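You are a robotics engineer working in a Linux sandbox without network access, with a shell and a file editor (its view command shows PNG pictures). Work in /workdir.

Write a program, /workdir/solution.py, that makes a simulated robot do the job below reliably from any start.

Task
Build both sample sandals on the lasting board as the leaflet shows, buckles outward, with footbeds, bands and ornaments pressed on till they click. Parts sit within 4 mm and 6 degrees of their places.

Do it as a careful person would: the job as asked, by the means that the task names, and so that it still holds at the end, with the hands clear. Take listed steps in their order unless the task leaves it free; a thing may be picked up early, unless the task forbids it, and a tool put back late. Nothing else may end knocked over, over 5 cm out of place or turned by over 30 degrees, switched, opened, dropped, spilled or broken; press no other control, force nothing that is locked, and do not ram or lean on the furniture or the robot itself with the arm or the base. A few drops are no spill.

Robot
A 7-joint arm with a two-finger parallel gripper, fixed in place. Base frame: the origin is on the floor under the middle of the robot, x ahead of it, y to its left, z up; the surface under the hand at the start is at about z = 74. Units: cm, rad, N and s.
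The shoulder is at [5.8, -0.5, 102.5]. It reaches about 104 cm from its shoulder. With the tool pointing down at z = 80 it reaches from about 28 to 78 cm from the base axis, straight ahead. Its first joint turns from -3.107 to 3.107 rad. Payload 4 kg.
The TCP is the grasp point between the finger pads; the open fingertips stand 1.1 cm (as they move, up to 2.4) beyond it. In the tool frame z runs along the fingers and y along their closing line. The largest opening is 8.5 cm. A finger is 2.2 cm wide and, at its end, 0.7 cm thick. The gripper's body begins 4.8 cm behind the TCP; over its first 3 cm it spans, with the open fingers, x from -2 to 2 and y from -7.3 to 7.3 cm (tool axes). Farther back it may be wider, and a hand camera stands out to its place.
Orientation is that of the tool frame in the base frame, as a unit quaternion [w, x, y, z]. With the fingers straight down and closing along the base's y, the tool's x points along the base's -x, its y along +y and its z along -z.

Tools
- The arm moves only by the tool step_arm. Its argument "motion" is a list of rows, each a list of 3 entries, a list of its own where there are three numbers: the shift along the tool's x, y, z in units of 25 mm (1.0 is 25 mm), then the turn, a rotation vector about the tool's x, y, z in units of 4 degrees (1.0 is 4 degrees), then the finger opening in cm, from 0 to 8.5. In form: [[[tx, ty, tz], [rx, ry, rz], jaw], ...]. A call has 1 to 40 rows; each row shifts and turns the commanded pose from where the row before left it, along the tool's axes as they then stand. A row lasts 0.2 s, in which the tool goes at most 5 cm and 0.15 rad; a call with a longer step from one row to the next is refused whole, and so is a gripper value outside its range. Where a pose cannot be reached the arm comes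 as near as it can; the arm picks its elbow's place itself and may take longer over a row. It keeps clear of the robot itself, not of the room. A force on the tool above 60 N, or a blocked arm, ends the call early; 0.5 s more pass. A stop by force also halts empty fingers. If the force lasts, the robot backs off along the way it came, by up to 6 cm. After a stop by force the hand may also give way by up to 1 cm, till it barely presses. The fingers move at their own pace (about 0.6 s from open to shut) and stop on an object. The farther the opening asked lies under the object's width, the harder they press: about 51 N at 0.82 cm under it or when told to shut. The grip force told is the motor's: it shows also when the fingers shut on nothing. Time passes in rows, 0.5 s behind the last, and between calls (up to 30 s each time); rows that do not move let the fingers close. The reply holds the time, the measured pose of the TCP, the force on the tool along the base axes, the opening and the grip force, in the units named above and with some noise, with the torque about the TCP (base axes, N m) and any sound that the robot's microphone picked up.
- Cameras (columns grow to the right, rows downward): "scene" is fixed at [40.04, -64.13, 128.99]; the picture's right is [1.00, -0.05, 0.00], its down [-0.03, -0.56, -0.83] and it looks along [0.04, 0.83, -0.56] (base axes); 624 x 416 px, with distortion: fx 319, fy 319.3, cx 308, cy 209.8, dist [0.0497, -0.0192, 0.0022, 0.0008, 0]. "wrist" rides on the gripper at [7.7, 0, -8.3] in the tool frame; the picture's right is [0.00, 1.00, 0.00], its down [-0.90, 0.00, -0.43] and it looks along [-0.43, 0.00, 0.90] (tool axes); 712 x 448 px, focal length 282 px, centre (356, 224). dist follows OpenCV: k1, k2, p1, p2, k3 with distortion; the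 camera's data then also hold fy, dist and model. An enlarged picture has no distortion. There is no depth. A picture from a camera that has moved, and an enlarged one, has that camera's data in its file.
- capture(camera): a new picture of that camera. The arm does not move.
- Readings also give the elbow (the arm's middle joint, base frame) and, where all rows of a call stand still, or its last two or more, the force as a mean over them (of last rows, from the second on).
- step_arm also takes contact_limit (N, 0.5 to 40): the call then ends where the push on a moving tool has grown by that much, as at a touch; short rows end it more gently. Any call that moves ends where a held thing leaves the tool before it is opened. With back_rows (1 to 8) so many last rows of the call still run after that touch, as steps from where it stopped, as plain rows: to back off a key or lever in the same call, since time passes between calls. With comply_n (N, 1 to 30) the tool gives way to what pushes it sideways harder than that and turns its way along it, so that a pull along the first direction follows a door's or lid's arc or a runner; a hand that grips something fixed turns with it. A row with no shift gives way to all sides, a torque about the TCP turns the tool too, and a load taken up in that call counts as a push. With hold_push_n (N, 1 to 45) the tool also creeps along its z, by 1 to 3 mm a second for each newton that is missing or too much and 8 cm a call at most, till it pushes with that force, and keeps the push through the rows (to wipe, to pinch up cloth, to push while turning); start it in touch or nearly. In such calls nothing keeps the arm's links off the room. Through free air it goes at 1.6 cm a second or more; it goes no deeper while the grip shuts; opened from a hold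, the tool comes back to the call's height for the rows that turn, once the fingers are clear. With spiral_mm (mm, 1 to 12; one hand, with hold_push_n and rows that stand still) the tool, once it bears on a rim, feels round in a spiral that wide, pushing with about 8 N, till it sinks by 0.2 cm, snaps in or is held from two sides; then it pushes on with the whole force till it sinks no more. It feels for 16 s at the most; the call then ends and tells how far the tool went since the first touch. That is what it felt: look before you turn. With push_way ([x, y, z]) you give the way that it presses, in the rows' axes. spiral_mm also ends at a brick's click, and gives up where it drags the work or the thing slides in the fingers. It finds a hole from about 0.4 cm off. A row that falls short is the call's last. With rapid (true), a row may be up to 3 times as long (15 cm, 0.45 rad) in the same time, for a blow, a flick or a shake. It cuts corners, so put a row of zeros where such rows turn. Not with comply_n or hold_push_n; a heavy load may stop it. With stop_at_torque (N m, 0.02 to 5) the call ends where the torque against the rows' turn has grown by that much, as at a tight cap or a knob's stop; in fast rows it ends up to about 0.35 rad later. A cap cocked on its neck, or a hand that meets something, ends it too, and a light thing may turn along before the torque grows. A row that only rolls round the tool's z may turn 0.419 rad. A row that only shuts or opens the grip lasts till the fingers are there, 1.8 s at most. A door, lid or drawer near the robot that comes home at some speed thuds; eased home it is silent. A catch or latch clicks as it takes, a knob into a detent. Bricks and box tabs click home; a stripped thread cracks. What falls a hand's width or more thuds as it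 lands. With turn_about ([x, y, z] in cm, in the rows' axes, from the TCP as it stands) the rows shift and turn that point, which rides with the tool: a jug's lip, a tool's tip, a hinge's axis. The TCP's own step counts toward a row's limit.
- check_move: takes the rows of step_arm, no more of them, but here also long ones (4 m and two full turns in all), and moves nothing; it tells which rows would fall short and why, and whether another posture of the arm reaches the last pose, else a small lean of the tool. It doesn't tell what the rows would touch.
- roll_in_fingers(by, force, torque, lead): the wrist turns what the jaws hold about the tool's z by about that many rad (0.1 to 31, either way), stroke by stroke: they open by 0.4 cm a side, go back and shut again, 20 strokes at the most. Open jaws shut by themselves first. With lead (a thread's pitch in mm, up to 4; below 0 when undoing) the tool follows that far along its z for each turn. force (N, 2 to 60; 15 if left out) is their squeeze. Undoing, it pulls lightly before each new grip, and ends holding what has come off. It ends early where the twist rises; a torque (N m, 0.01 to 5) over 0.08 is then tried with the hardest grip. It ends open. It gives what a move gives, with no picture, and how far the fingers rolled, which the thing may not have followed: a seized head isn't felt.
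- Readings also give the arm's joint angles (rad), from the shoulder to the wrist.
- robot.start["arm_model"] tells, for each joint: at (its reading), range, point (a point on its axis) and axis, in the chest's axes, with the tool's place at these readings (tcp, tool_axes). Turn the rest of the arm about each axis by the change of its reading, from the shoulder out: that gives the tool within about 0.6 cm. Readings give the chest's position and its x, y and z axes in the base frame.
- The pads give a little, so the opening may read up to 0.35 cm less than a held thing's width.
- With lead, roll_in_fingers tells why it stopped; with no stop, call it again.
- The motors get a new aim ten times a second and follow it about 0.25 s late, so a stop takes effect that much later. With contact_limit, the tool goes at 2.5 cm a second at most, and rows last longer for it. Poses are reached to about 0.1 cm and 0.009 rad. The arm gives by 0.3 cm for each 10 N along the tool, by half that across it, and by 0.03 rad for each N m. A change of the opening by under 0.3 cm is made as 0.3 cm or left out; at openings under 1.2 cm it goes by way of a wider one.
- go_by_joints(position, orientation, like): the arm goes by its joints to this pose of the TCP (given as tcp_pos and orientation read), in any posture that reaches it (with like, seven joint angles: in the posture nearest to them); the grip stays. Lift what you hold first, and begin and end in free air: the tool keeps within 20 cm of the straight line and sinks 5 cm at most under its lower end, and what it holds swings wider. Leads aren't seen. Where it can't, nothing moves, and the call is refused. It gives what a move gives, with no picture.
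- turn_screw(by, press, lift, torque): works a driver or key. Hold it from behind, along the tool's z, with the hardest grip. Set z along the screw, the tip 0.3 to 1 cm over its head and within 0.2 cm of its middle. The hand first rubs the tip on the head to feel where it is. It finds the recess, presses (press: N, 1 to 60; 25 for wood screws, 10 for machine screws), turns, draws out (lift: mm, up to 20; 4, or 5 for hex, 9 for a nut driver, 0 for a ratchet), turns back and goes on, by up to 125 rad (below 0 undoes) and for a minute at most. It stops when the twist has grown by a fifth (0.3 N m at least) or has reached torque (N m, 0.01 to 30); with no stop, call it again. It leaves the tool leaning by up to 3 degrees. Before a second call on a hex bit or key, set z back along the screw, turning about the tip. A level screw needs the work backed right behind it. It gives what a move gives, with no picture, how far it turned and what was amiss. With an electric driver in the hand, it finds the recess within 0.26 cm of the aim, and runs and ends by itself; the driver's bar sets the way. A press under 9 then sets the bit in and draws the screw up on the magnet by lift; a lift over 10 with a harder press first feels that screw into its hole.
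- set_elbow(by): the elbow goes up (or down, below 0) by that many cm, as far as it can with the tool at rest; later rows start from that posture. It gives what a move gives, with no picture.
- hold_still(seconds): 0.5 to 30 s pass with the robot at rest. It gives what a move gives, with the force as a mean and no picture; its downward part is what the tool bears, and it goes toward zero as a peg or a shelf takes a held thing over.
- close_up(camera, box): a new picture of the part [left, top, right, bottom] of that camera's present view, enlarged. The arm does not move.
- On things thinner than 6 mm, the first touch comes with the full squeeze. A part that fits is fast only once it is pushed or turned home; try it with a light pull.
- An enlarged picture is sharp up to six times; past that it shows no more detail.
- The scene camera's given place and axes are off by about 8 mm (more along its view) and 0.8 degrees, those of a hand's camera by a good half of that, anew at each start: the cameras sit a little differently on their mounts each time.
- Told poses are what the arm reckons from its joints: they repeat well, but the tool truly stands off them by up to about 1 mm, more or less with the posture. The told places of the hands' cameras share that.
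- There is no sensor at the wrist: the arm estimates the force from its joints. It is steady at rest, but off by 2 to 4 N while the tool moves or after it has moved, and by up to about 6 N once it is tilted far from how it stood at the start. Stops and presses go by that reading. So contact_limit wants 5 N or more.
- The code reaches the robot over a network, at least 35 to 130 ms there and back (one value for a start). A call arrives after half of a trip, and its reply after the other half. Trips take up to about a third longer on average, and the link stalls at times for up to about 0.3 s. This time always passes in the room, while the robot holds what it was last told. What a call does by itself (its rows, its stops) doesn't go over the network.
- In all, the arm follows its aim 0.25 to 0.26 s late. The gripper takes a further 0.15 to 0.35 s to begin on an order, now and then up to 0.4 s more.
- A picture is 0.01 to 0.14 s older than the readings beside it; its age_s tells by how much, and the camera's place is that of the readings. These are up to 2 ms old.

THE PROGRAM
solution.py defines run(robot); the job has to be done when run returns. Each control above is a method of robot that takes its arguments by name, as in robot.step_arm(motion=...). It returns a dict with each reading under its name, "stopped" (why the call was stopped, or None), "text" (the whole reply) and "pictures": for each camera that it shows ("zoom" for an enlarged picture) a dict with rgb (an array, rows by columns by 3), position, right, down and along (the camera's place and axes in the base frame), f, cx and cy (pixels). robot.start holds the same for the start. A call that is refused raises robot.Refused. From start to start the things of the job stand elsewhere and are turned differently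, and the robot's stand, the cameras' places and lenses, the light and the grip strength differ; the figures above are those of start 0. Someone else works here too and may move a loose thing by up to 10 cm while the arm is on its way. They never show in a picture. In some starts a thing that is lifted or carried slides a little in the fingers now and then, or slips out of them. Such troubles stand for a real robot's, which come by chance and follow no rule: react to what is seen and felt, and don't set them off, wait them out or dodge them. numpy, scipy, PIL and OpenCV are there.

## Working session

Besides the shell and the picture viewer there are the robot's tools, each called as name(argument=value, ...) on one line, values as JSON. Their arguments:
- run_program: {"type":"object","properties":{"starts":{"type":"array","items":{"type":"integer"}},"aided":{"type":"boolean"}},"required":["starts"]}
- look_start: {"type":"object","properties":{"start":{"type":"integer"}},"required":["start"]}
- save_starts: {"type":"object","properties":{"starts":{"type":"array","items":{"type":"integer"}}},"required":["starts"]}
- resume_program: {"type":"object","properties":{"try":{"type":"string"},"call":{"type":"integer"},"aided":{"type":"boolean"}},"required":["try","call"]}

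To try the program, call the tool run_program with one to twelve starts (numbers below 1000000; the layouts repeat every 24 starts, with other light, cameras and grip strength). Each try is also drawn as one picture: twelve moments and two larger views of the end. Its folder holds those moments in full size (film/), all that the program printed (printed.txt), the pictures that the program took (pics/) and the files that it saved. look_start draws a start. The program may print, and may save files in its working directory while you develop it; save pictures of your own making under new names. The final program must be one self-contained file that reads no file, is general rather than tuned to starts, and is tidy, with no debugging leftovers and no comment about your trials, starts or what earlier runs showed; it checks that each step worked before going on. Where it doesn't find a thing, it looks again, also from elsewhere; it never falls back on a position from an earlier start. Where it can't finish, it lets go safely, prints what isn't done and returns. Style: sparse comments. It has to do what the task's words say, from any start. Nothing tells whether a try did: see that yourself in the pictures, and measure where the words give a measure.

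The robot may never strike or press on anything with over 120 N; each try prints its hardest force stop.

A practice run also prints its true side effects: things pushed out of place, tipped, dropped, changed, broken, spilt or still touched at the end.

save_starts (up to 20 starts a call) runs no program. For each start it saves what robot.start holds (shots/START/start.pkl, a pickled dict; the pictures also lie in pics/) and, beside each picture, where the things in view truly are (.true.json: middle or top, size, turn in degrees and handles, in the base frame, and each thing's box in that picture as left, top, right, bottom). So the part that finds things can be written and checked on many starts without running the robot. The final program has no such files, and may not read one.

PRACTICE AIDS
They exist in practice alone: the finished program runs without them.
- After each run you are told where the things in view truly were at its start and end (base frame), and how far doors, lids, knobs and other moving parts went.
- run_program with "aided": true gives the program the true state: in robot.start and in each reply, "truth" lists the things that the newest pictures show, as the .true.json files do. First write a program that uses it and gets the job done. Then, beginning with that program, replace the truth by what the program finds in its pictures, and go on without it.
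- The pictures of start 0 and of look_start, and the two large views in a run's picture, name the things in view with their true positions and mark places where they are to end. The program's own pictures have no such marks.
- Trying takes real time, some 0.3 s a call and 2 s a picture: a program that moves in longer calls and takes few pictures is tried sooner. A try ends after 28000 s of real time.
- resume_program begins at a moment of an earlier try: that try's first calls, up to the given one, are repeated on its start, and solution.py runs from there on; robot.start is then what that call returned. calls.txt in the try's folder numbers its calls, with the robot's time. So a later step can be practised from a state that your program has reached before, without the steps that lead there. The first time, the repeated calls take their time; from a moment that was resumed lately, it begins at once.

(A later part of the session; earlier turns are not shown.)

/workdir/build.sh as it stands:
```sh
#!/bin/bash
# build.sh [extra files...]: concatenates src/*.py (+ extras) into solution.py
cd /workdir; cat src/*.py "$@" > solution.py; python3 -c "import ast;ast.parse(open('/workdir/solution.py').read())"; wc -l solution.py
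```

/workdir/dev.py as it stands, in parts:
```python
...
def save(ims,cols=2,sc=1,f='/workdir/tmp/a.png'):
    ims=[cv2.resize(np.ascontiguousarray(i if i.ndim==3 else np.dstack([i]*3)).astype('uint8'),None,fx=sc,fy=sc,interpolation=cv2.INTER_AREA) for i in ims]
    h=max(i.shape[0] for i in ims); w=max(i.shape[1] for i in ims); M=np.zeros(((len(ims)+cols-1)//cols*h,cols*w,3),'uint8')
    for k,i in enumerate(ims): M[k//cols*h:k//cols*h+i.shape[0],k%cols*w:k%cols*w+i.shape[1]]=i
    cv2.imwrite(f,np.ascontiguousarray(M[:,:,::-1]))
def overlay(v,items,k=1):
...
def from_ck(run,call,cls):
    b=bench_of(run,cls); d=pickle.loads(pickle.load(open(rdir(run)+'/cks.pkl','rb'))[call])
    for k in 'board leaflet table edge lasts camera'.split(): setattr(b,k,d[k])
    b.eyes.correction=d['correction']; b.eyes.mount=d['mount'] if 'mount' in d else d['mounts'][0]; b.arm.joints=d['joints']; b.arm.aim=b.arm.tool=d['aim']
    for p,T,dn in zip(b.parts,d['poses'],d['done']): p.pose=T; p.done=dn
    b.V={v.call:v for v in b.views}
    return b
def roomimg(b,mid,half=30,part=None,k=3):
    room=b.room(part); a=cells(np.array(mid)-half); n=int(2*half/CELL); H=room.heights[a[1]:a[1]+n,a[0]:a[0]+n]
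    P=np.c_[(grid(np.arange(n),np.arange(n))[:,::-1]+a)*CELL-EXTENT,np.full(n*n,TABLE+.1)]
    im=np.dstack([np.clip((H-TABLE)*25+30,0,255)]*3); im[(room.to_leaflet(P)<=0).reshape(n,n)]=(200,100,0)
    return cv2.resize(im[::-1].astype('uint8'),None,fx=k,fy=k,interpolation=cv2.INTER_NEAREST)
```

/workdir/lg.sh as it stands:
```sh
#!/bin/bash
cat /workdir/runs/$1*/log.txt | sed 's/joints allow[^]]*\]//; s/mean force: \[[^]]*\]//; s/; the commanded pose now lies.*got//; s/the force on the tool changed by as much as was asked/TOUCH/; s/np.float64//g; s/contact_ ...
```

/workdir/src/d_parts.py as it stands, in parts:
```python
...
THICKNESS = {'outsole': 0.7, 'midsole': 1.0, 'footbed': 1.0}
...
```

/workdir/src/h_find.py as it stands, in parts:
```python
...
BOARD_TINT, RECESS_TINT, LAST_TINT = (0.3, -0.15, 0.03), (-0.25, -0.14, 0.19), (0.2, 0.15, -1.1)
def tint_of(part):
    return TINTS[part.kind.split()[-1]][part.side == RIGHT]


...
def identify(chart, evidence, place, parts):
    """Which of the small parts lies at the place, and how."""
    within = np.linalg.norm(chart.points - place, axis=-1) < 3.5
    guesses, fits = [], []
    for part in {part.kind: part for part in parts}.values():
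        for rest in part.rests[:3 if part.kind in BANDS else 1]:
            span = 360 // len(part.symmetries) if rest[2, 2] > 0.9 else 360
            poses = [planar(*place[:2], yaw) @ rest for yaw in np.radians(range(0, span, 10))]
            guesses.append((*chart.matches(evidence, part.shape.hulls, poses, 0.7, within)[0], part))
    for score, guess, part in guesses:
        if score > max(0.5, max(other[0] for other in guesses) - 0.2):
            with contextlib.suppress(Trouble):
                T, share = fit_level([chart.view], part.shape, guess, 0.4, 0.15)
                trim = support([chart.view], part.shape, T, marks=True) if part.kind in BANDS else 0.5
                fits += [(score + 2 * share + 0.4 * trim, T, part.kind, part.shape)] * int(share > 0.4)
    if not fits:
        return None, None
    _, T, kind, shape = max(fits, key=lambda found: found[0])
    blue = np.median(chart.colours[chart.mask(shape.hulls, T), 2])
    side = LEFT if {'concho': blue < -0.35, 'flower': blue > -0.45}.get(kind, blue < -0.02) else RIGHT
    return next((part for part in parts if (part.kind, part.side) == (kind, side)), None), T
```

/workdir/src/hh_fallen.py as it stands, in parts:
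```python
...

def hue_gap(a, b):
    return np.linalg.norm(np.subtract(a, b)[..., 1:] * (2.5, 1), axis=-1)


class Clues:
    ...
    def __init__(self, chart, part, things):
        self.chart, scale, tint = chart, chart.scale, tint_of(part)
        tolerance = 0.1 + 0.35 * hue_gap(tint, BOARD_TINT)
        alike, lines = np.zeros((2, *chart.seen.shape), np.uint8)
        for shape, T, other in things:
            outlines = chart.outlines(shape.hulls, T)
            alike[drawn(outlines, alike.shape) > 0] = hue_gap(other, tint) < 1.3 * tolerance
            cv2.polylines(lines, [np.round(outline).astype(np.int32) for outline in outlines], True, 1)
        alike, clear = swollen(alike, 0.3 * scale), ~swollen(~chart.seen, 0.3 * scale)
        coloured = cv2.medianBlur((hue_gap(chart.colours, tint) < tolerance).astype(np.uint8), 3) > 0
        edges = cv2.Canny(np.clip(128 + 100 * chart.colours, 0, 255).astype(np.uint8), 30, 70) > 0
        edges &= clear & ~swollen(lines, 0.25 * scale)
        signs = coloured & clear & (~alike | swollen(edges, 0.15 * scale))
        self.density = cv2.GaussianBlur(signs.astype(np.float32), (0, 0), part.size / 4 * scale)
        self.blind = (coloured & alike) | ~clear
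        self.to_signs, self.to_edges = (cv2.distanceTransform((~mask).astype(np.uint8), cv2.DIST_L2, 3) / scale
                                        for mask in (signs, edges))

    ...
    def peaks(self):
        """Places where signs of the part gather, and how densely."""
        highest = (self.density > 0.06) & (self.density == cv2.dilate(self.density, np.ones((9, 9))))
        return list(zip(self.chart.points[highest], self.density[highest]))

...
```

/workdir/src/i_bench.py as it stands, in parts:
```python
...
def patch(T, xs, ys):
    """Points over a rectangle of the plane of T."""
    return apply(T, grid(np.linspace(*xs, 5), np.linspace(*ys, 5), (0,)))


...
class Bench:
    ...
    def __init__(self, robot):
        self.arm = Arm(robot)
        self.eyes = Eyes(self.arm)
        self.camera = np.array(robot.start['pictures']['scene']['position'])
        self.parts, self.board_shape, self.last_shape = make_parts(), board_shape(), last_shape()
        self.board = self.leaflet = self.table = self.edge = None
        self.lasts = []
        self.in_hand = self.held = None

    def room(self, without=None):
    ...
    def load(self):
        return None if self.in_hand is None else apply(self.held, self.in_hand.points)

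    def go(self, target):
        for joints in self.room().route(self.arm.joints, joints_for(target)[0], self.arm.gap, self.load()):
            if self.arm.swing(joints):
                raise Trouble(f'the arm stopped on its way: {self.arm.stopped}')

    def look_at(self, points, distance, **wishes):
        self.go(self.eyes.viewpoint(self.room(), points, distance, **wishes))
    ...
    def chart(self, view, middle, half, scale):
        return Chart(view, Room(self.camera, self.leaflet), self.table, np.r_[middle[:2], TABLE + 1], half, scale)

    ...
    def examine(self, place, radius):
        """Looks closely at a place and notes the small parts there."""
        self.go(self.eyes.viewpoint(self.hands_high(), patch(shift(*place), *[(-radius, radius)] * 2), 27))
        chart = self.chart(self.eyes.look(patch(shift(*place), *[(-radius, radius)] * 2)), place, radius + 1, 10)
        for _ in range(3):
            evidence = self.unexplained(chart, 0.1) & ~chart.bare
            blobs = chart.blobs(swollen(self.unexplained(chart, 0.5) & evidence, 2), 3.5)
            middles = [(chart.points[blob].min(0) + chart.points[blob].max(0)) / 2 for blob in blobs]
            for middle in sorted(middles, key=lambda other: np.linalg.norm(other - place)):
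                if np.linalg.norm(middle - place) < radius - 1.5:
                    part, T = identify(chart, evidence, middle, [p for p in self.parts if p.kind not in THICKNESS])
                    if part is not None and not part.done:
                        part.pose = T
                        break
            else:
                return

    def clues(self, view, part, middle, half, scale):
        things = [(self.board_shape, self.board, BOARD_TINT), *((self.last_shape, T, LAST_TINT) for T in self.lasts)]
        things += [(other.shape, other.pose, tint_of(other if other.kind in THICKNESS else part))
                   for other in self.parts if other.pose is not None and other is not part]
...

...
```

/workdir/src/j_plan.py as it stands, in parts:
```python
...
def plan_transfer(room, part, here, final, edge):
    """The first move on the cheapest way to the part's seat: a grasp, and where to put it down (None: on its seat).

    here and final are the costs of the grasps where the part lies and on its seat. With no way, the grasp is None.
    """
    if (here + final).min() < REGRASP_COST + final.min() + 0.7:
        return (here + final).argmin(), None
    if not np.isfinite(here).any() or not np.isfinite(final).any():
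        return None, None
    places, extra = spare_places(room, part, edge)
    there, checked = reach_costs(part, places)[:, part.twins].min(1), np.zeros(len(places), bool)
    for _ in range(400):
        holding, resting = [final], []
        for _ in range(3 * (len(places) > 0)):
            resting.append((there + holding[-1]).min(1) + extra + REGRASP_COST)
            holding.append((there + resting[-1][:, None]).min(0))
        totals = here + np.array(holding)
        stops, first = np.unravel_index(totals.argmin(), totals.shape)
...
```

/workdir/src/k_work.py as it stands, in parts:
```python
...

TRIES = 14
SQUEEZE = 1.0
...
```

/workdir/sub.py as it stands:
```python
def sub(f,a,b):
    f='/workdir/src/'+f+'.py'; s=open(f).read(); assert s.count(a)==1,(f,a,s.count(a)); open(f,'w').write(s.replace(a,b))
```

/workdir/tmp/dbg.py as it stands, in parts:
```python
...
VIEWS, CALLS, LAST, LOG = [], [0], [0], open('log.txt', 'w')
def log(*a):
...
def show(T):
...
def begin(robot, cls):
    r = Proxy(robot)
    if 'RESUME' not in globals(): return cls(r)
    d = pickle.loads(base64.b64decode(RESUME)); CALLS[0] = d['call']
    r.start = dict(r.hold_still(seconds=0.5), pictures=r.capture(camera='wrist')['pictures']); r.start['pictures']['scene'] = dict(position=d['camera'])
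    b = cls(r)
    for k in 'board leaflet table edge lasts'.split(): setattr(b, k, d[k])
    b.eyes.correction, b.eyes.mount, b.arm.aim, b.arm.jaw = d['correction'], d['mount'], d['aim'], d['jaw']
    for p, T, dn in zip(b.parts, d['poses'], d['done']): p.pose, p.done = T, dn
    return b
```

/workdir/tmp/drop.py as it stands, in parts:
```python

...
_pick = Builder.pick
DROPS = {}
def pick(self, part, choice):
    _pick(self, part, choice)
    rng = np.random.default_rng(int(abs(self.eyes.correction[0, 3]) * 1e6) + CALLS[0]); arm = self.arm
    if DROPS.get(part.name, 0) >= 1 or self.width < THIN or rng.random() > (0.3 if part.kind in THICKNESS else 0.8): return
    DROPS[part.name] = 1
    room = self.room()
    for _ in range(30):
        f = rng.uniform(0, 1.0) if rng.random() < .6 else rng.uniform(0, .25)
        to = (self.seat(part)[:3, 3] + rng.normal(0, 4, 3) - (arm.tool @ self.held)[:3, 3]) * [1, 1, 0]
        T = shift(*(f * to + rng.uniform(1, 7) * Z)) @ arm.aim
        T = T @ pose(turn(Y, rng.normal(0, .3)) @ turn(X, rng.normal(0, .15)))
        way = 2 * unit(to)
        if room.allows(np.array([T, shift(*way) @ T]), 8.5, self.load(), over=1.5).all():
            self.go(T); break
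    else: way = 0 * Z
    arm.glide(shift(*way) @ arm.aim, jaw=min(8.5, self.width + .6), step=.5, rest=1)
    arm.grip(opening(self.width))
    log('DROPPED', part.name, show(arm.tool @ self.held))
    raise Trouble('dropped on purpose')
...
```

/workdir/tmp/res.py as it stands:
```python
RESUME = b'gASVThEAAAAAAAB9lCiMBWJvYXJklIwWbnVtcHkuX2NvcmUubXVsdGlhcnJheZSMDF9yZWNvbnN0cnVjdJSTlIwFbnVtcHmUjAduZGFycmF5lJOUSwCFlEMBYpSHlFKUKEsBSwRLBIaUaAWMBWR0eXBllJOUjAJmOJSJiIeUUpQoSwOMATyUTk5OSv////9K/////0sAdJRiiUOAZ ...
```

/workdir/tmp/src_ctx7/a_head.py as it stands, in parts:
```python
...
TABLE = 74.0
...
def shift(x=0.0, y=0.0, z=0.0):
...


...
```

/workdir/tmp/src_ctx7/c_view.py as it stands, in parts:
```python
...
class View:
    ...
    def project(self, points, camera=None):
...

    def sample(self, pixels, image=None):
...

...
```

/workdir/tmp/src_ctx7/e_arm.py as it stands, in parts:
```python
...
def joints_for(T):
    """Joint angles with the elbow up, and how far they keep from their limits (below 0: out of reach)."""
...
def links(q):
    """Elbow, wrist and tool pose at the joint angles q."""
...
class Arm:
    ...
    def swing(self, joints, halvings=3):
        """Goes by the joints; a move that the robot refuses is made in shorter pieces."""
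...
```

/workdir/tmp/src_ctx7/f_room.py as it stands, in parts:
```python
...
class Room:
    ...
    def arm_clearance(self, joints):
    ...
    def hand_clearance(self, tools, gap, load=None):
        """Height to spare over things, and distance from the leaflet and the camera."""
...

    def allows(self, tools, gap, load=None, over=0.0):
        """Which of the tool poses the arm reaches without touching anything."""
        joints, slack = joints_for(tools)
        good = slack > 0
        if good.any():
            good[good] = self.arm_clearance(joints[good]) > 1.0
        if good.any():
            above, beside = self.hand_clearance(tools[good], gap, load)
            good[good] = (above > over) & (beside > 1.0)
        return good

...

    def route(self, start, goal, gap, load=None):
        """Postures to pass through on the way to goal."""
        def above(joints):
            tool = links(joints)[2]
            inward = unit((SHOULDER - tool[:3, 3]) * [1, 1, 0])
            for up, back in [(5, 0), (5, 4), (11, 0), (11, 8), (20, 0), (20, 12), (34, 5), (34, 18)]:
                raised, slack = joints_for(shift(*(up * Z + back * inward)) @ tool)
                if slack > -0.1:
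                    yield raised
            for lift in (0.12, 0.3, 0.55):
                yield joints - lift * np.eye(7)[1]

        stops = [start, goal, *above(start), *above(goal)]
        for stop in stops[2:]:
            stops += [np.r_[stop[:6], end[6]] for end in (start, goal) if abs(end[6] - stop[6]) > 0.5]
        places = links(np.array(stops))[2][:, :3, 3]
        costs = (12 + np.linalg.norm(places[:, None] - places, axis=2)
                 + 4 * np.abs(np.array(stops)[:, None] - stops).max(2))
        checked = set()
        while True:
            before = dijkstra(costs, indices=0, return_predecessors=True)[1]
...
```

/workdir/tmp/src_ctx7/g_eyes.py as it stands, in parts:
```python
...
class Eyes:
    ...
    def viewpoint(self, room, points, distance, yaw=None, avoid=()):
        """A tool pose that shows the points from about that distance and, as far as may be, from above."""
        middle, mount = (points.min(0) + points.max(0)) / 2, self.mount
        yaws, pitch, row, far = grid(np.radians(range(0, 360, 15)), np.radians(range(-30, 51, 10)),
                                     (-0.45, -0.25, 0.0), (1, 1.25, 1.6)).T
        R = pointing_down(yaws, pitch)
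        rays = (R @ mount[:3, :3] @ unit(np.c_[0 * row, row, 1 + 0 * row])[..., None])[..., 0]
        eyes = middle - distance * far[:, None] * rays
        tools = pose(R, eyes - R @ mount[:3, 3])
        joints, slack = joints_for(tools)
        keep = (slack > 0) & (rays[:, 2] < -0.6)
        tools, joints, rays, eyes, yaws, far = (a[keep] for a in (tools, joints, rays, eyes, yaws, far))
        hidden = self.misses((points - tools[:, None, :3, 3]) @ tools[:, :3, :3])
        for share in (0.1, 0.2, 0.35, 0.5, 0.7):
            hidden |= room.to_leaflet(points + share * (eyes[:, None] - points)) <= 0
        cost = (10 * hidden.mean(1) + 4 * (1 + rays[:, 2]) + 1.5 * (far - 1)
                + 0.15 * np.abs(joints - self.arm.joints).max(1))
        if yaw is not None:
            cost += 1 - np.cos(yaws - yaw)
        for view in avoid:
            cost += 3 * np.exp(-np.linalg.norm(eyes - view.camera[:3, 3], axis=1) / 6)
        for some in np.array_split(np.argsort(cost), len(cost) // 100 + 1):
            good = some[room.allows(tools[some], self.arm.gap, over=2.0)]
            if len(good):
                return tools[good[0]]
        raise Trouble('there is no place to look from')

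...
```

View /workdir/tmp/a.png

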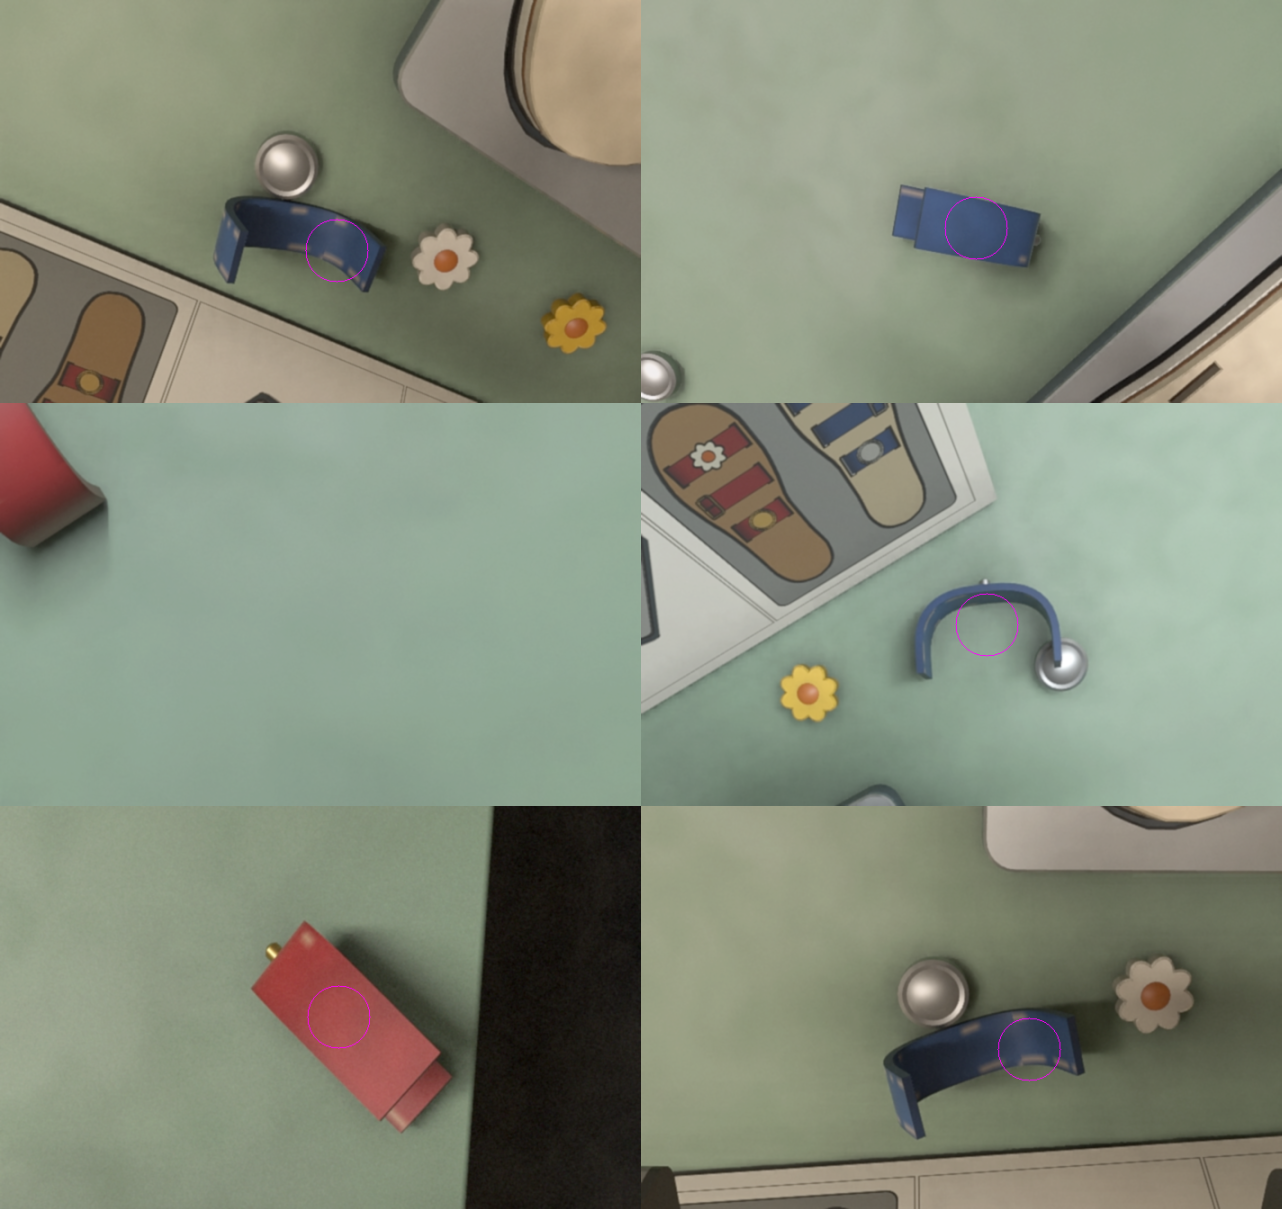

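```bash
cd /workdir && cat > tmp/t3.py <<'EOF'
exec(open('/workdir/dev.py').read())
ims=[]
for run,ck,k in (('031_start21',655,11),('031_start46',299,7),('031_start25',189,6),('031_start9',215,6)):
    b=from_ck(run,ck,Builder); part=b.parts[k]; part.pose=None
    v=[v for v in b.views if v.call>ck][0]; print(run,v.call,b.table, tint_of(part))
    eye=v.camera[:3,3]
    c=b.clues(v,part,eye,1.1*(eye[2]-TABLE),6)
    print(c.density.max(), c.peaks())
    im=v.sample(v.project(c.chart.points))*c.chart.seen[...,None]; im[c.to_signs==0]=(255,0,255); ims+= [cv2.resize(overlay(v,[]),(630,400)),cv2.resize(im,(400,400))]
    odd=c.chart.seen&(np.abs(c.chart.colours[...,2]-tint_of(part)[2])<.25)&(c.chart.colours[...,1]<-.1); print(np.percentile(c.chart.colours[odd],[10,50,90],axis=0) if odd.any() else None)
save(ims,2,.8)
EOF
python3 tmp/t3.py
```

```text
031_start21 658 [ 4.622  0.17  -0.193] (-0.48, -0.19, 0.31)
0.093212746 [(array([53.605, 27.732, 75.   ]), np.float32(0.093212746))]
[[-0.916 -0.236  0.092]
 [-0.501 -0.211  0.326]
 [-0.229 -0.159  0.518]]
031_start46 302 [ 4.708  0.149 -0.105] (-0.48, -0.19, 0.31)
0.059431832 []
[[-1.118 -0.202  0.201]
 [-0.664 -0.156  0.405]
 [-0.254 -0.111  0.531]]
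031_start25 192 [4.901 0.166 0.039] (-0.49, -0.42, -0.58)
0.49627057 [(array([ 69.53 , -32.764,  75.   ]), np.float32(0.49627057))]
[[-0.394 -0.433 -0.605]
 [ 0.253 -0.124 -0.408]
 [ 0.305 -0.117 -0.381]]
031_start9 218 [ 4.815  0.162 -0.102] (-0.49, -0.42, -0.58)
0.0956879 [(array([ 52.902, -43.584,  75.   ]), np.float32(0.0956879))]
[[-0.592 -0.276 -0.521]
 [ 0.331 -0.119 -0.396]
 [ 0.378 -0.109 -0.364]]
```

View /workdir/tmp/a.png

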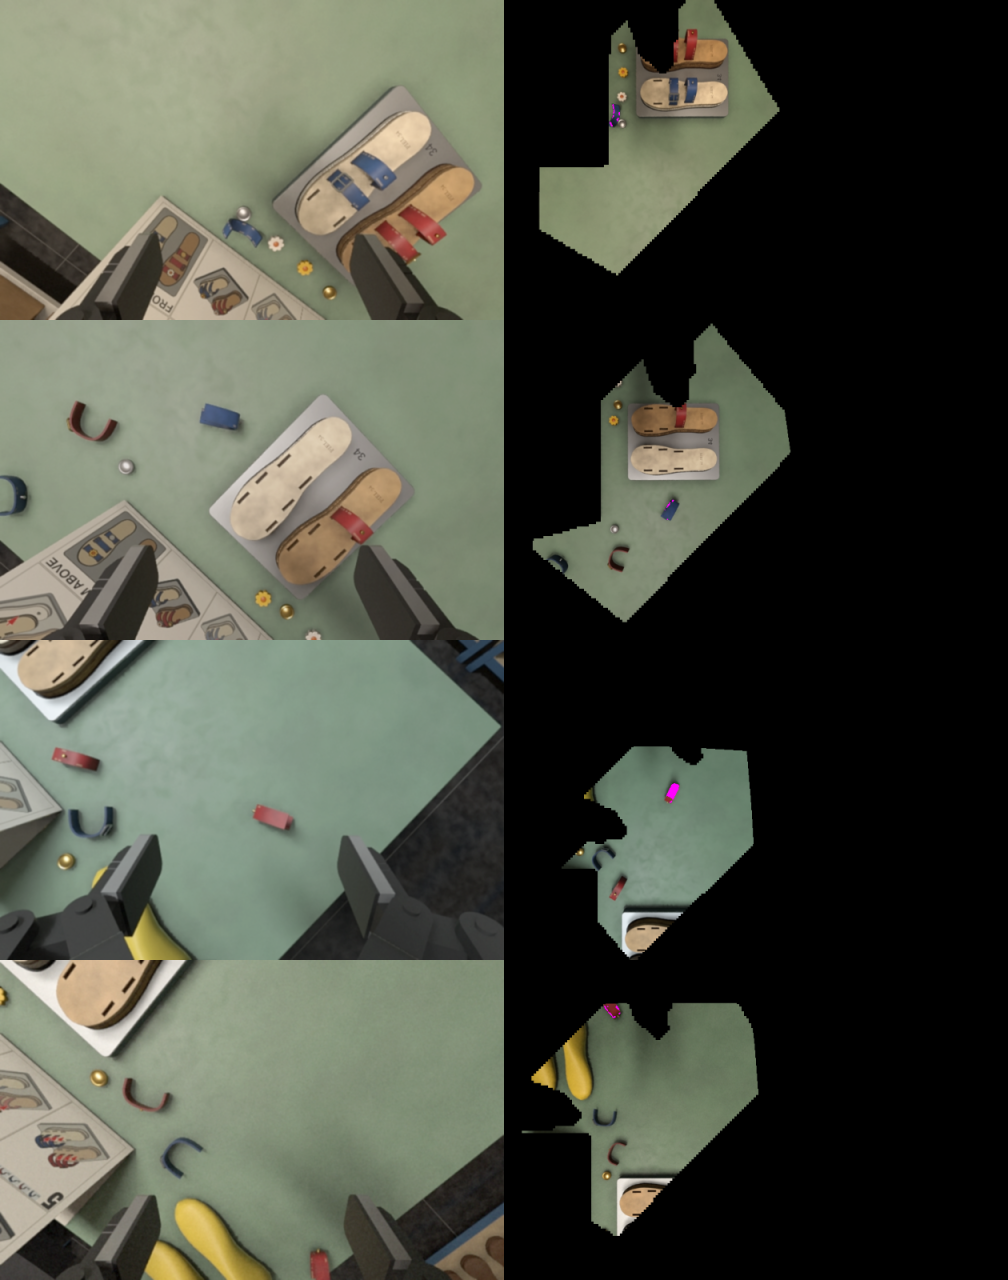

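```bash
cd /workdir && ./lg.sh 031_start9 | awk '{n=substr($1,2)+0; if(n>=243&&n<=252)print}' | cut -c1-200; cat > tmp/t3.py <<'EOF'
exec(open('/workdir/dev.py').read())
b=from_ck('031_start9',250,Builder); room=b.room()
q=b.arm.joints; T=links(q)[2]; print(q,T[:3,3],b.arm.aim[:3,3])
print(room.arm_clearance(q[None]),room.hand_clearance(T[None],8.5), b.camera)
near=T[:3,3]*[1,1,0]+TABLE*Z
g=b.eyes.viewpoint(room,patch(shift(*near), (-18, 18), (-18, 18)), 42); qg=joints_for(g)[0]; print(qg,g[:3,3],room.arm_clearance(qg[None]),room.hand_clearance(g[None],8.5))
try: print(room.route(q,qg,8.5))
except Trouble as t: print(t)
save([roomimg(b,(50,10),80,k=1)],1)
EOF
python3 tmp/t3.py
```

```text
[243] view 61
[243]     swing [-0.65, 0.52, 0.02, 1.23, 0.04, 1.05, -0.14] -> [-0.74, 0.62, -0.0, 1.41, 0.01, 0.94, -0.06] [48.8, -39.2, 92.5]
[245] view 62
[245] peaks
[245]     swing [-0.74, 0.62, 0.01, 1.41, 0.0, 0.94, -0.04] -> [-0.08, 0.48, 0.0, 1.65, 0.1, 0.58, -0.14] [65.0, -6.3, 95.0]
[246]     swing [-0.09, 0.48, -0.01, 1.64, 0.11, 0.59, -0.15] -> [0.59, 0.35, 0.0, 1.89, 0.19, 0.21, -0.24] [55.8, 31.6, 98.8]
[248] view 63
[248] peaks
[248]     swing [0.56, 0.35, -0.03, 1.89, 0.25, 0.22, -0.29] -> [1.1, 0.79, 0.0, 0.73, -0.08, 1.28, 0.22] [36.8, 64.8, 104.4]
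[250] view 64
[250] TROUBLE it was not found
[250] CHECKPOINT left instep band
[251]  s 3  [36.76, 64.72, 104.37] F [0.6, 1.6, -0.5] gap 8.53 0.1   
[251] TROUBLE there is no free way for the arm
[251] CHECKPOINT left instep band
[252]  s 3  [36.77, 64.72, 104.36] F [0.5, 1.6, -0.6] gap 8.53 0.0   
[252] TROUBLE there is no free way for the arm
[252] CHECKPOINT left instep band
[ 1.091  0.791 -0.014  0.738 -0.059  1.272  0.215] [ 36.916  64.682 104.282] [ 36.799  64.828 104.416]
[1.3] (array([28.826]), array([1.355])) [ 40.25  64.36 128.79]
[ 1.263  0.532  0.     1.266  0.3    0.892 -0.613] [ 32.691  60.484 104.841] [6.642] (array([29.311]), array([6.454]))
there is no free way for the armTraceback (most recent call last):
  File "/workdir/tmp/t3.py", line 9, in <module>
    save([roomimg(b,(50,10),80,k=1)],1)
          ~~~~~~~^^^^^^^^^^^^^^^^^^
  File "<string>", line 70, in roomimg
IndexError: boolean index did not match indexed array along axis 1; size of axis is 775 but size of corresponding boolean axis is 800
```

```bash
cd /workdir && cat > resume.py <<'EOF'
import sys,pickle,glob,base64
# resume.py RUN CALL [RUN CALL ...] -> tmp/res.py
out=[]
for run,call in zip(sys.argv[1::2],sys.argv[2::2]):
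    c=pickle.load(open(sorted(glob.glob(f'/workdir/runs/{run}*/cks.pkl'),key=len)[0],'rb')); out.append(base64.b64encode(c[int(call)]))
open('/workdir/tmp/res.py','w').write(f'\nRESUME = {out!r}\n')
EOF
python3 - <<'EOF'
import re
p='/workdir/tmp/dbg.py'; s=open(p).read()
s=s.replace("d = pickle.loads(base64.b64decode(RESUME)); CALLS[0] = d['call']","d = min((pickle.loads(base64.b64decode(x)) for x in RESUME), key=lambda d: np.abs(d['joints'] - robot.start['joint angles']).max()); CALLS[0] = d['call']")
s=s.replace("p.pose, p.done = T, dn\n","p.pose, p.done, p.upset = T, dn, T is None\n")
open(p,'w').write(s)
import sys; sys.path.insert(0,'/workdir')
from sub import sub
sub('hh_fallen','''def hue_gap(a, b):
    return np.linalg.norm(np.subtract(a, b)[..., 1:] * (2.5, 1), axis=-1)
''','''def hue_gap(colours, tint):
    """How far colours are from the tint, or from a deeper shade of it."""
    seen, hue = (np.subtract(colour, BOARD_TINT)[..., 1:] * (2.5, 1) for colour in (colours, tint))
    depth = np.clip(seen @ hue / (hue @ hue), 1, 2)
    return np.linalg.norm(seen - depth[..., None] * hue, axis=-1)
''')
sub('hh_fallen','0.35 * hue_gap(tint, BOARD_TINT)','0.35 * hue_gap(BOARD_TINT, tint)')
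sub('h_find','''"""Which of the small parts lies at the place, and how."""''','''"""Which of the small parts lies at the place, how, and how well that fits."""''')
sub('h_find','T, part.kind, part.shape)] * int(share > 0.4)','T, share, part.kind, part.shape)] * int(share > 0.4)')
sub('h_find','''        return None, None
    _, T, kind, shape =''','''        return None, None, 0
    _, T, share, kind, shape =''')
sub('h_find','== (kind, side)), None), T','== (kind, side)), None), T, share')
sub('i_bench','''                    part, T = identify(chart, evidence, middle, [p for p in self.parts if p.kind not in THICKNESS])
                    if part is not None and not part.done:
                        part.pose = T
''','''                    part, T, share = identify(chart, evidence, middle, [p for p in self.parts if p.kind not in THICKNESS])
                    log('identify', part and part.name, show(T), round(share, 2))  #DEV
                    if part is not None and not part.done and (part.pose is None or share > 0.72):
                        part.pose = T
''')
sub('f_room','def allows(self, tools, gap, load=None, over=0.0):','def allows(self, tools, gap, load=None, over=0.0, beside=1.0):')
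sub('f_room','self.arm_clearance(joints[good]) > 1.0','self.arm_clearance(joints[good]) > beside')
sub('f_room','''            above, beside = self.hand_clearance(tools[good], gap, load)
            good[good] = (above > over) & (beside > 1.0)''','''            above, away = self.hand_clearance(tools[good], gap, load)
            good[good] = (above > over) & (away > beside)''')
sub('g_eyes','self.arm.gap, over=2.0)]','self.arm.gap, over=2.0, beside=2.2)]')
sub('f_room','''    def route(self, start, goal, gap, load=None):
        """Postures to pass through on the way to goal."""''','''    def route(self, start, goal, gap, load=None, trail=()):
        """Postures to pass through on the way to goal; trail holds those by which the arm has come."""''')
sub('f_room','stops = [start, goal, *above(start), *above(goal)]','stops = [start, goal, *above(start), *above(goal), *trail]')
sub('i_bench','''        for joints in self.room().route(self.arm.joints, joints_for(target)[0], self.arm.gap, self.load()):
            if self.arm.swing(joints):
''','''        arm = self.arm
        for joints in self.room().route(arm.joints, joints_for(target)[0], arm.gap, self.load(), self.trail[-2:]):
            self.trail.append(arm.joints)
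            if arm.swing(joints):
''')
sub('i_bench',"{self.arm.stopped}')\n\n    def look_at","{arm.stopped}')\n\n    def look_at")
sub('i_bench','        self.lasts = []\n        self.in_hand','        self.lasts, self.trail = [], []\n        self.in_hand')
sub('k_work','TRIES = 14','TRIES = 18')
EOF
python3 tmp/t3.py 2>&1 | head -0
python3 resume.py 031_start21 655 031_start46 299 031_start25 821 031_start9 215 && ./build.sh tmp/dbg.py tmp/res.py tmp/drop.py
```

```text
2251 solution.py
```

resume_program(try="031_start46", call=299, aided=true)

```text
start 46: the program ran to its end; ended at 3295 s after 1248 calls; force stops 0; side effects: none; picture: runs/032_start46/film.png
truly, at the start (base frame, cm): left outsole middle [71.0, 14.6, 75.1], turned 94.0 degrees; left midsole middle [74.6, 60.9, 74.5], turned 83.0 degrees; right outsole middle [68.5, 49.9, 75.1], turned 87.0 degrees; right midsole middle [66.9, 4.3, 74.5], turned 87.0 degrees; left footbed middle [73.2, -13.2, 74.5], turned 24.0 degrees; toe band middle [48.9, 6.8, 75.0], turned -119.0 degrees; flower ornament middle [51.3, 15.6, 74.5], turned -14.0 degrees; buckle band middle [51.5, 65.1, 75.0], turned -74.0 degrees; instep band middle [53.9, -15.1, 75.1], turned 146.0 degrees; concho ornament middle [51.4, 22.1, 74.5], turned 92.0 degrees; right footbed middle [61.6, 74.8, 74.5], turned 92.0 degrees; toe band middle [34.5, 66.8, 75.0], turned 39.0 degrees; flower ornament middle [50.3, 26.6, 74.5], turned 70.0 degrees; buckle band middle [53.7, -6.5, 75.0], turned 12.0 degrees; instep band middle [52.2, 48.8, 75.1], turned 105.0 degrees; concho ornament middle [50.4, 57.3, 74.5], turned 17.0 degrees
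truly, at the end (base frame, cm): left outsole middle [67.1, 27.8, 76.7], turned 90.0 degrees; left midsole middle [67.1, 27.9, 76.9], turned 90.0 degrees; right outsole middle [67.0, 38.4, 76.7], turned 90.0 degrees; right midsole middle [66.9, 38.4, 76.9], turned 90.0 degrees; left footbed middle [67.1, 27.8, 78.0], turned 90.0 degrees; toe band middle [60.5, 28.1, 79.8], turned 89.0 degrees; flower ornament middle [60.5, 28.1, 81.8], turned -46.0 degrees; buckle band middle [64.4, 27.7, 80.1], turned 90.0 degrees; instep band middle [68.3, 27.6, 80.8], turned -91.0 degrees; right footbed middle [67.0, 38.4, 78.0], turned 90.0 degrees; toe band middle [60.3, 38.2, 79.8], turned -91.0 degrees; flower ornament middle [53.9, 45.5, 74.5], turned 49.0 degrees; buckle band middle [64.2, 38.5, 80.1], turned 90.0 degrees; instep band middle [68.2, 38.5, 80.8], turned 89.0 degrees; concho ornament middle [68.2, 38.5, 83.8], turned -14.0 degrees; leaflet middle [36.6, 33.0, 87.3], turned 90.0 degrees
right instep band: dropped on purpose
left buckle band: dropped on purpose
right buckle band: dropped on purpose
left toe band: the arm stopped in row 5: the held thing left the tool; the commanded pose is now the measured one
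left toe band: dropped on purpose
left toe band: the arm stopped on its way: the held thing left the tool; the commanded pose is now the measured one
right toe band: the arm stopped on its way: the held thing left the tool; the commanded pose is now the measured one
left concho: dropped on purpose
left flower: dropped on purpose
solution.py:2185: RuntimeWarning: invalid value encountered in arccos
  return 'None' if T is None else f'({T[0,3]:.2f},{T[1,3]:.2f},{T[2,3]:.2f} y{np.degrees(heading(T[:,1])):.1f} t{np.degrees(np.arccos(min(1,T[2,2]))):.1f})'
left flower: the arm stopped on its way: the held thing left the tool; the commanded pose is now the measured one
right flower: dropped on purpose
right flower: the arm stopped in row 1: the held thing left the tool; the commanded pose is now the measured one
Stopped: the right flower would not go on.
Not done: right flower.
```

resume_program(try="031_start21", call=655, aided=true)

```text
start 21: the program ran to its end; ended at 3097 s after 793 calls; force stops 0; side effects: none; picture: runs/033_start21/film.png
truly, at the start (base frame, cm): left outsole middle [73.8, -0.4, 75.1], turned 93.0 degrees; left midsole middle [71.8, 50.1, 74.5], turned 90.0 degrees; right outsole middle [73.0, 35.5, 75.1], turned 88.0 degrees; right midsole middle [72.1, -10.4, 74.5], turned 90.0 degrees; left footbed middle [80.5, -27.3, 74.5], turned -107.0 degrees; toe band middle [57.9, 1.8, 75.0], turned -70.0 degrees; flower ornament middle [55.3, 22.6, 74.5], turned 79.0 degrees; buckle band middle [48.4, 57.9, 75.0], turned 124.0 degrees; instep band middle [58.6, -25.4, 75.1], turned 119.0 degrees; concho ornament middle [55.4, 8.9, 74.5], turned 77.0 degrees; right footbed middle [73.2, 61.8, 74.5], turned -96.0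 degrees; toe band middle [57.2, 37.4, 75.0], turned 69.0 degrees; flower ornament middle [55.7, 15.7, 74.5], turned 118.0 degrees; buckle band middle [52.9, -8.1, 75.0], turned -156.0 degrees; instep band middle [47.9, 48.8, 75.1], turned -50.0 degrees; concho ornament middle [55.5, 30.1, 74.5], turned 86.0 degrees
truly, at the end (base frame, cm): left outsole middle [72.1, 12.7, 76.7], turned 90.0 degrees; left midsole middle [72.2, 12.7, 76.9], turned 90.0 degrees; right outsole middle [72.1, 23.3, 76.7], turned 90.0 degrees; right midsole middle [72.2, 23.3, 76.9], turned 90.0 degrees; left footbed middle [72.1, 12.7, 78.0], turned 90.0 degrees; toe band middle [57.2, 2.6, 75.0], turned -63.0 degrees; flower ornament middle [55.3, 22.2, 74.5], turned 78.0 degrees; buckle band middle [72.8, -24.4, 75.0], turned -131.0 degrees; instep band middle [54.8, -0.8, 76.2], turned -15.0 degrees; concho ornament middle [55.5, 8.8, 74.5], turned 77.0 degrees; right footbed middle [72.1, 23.3, 78.0], turned 90.0 degrees; toe band middle [61.9, -1.6, 75.0], turned -147.0 degrees; flower ornament middle [55.7, 15.7, 74.5], turned 118.0 degrees; buckle band middle [62.1, -11.5, 75.0], turned -21.0 degrees; instep band middle [70.0, 34.1, 75.1], turned -62.0 degrees; concho ornament middle [55.2, 30.3, 74.5], turned 87.0 degrees
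right toe band: dropped on purpose
right toe band: something lies where it was to be put down
right toe band: something lies where it was to be put down
right toe band: the fingers came down on something
right toe band: it has slid in the fingers
right toe band: the fingers came down on something
right toe band: the fingers came down on something
right toe band: the fingers came down on something
right toe band: the fingers came down on something
right toe band: the fingers came down on something
right toe band: the fingers came down on something
right toe band: the fingers came down on something
right toe band: the fingers came down on something
right toe band: the fingers came down on something
right toe band: the fingers came down on something
Stopped: the right toe band would not go on.
Not done: right toe band, left concho, right concho, left flower, right flower.
```

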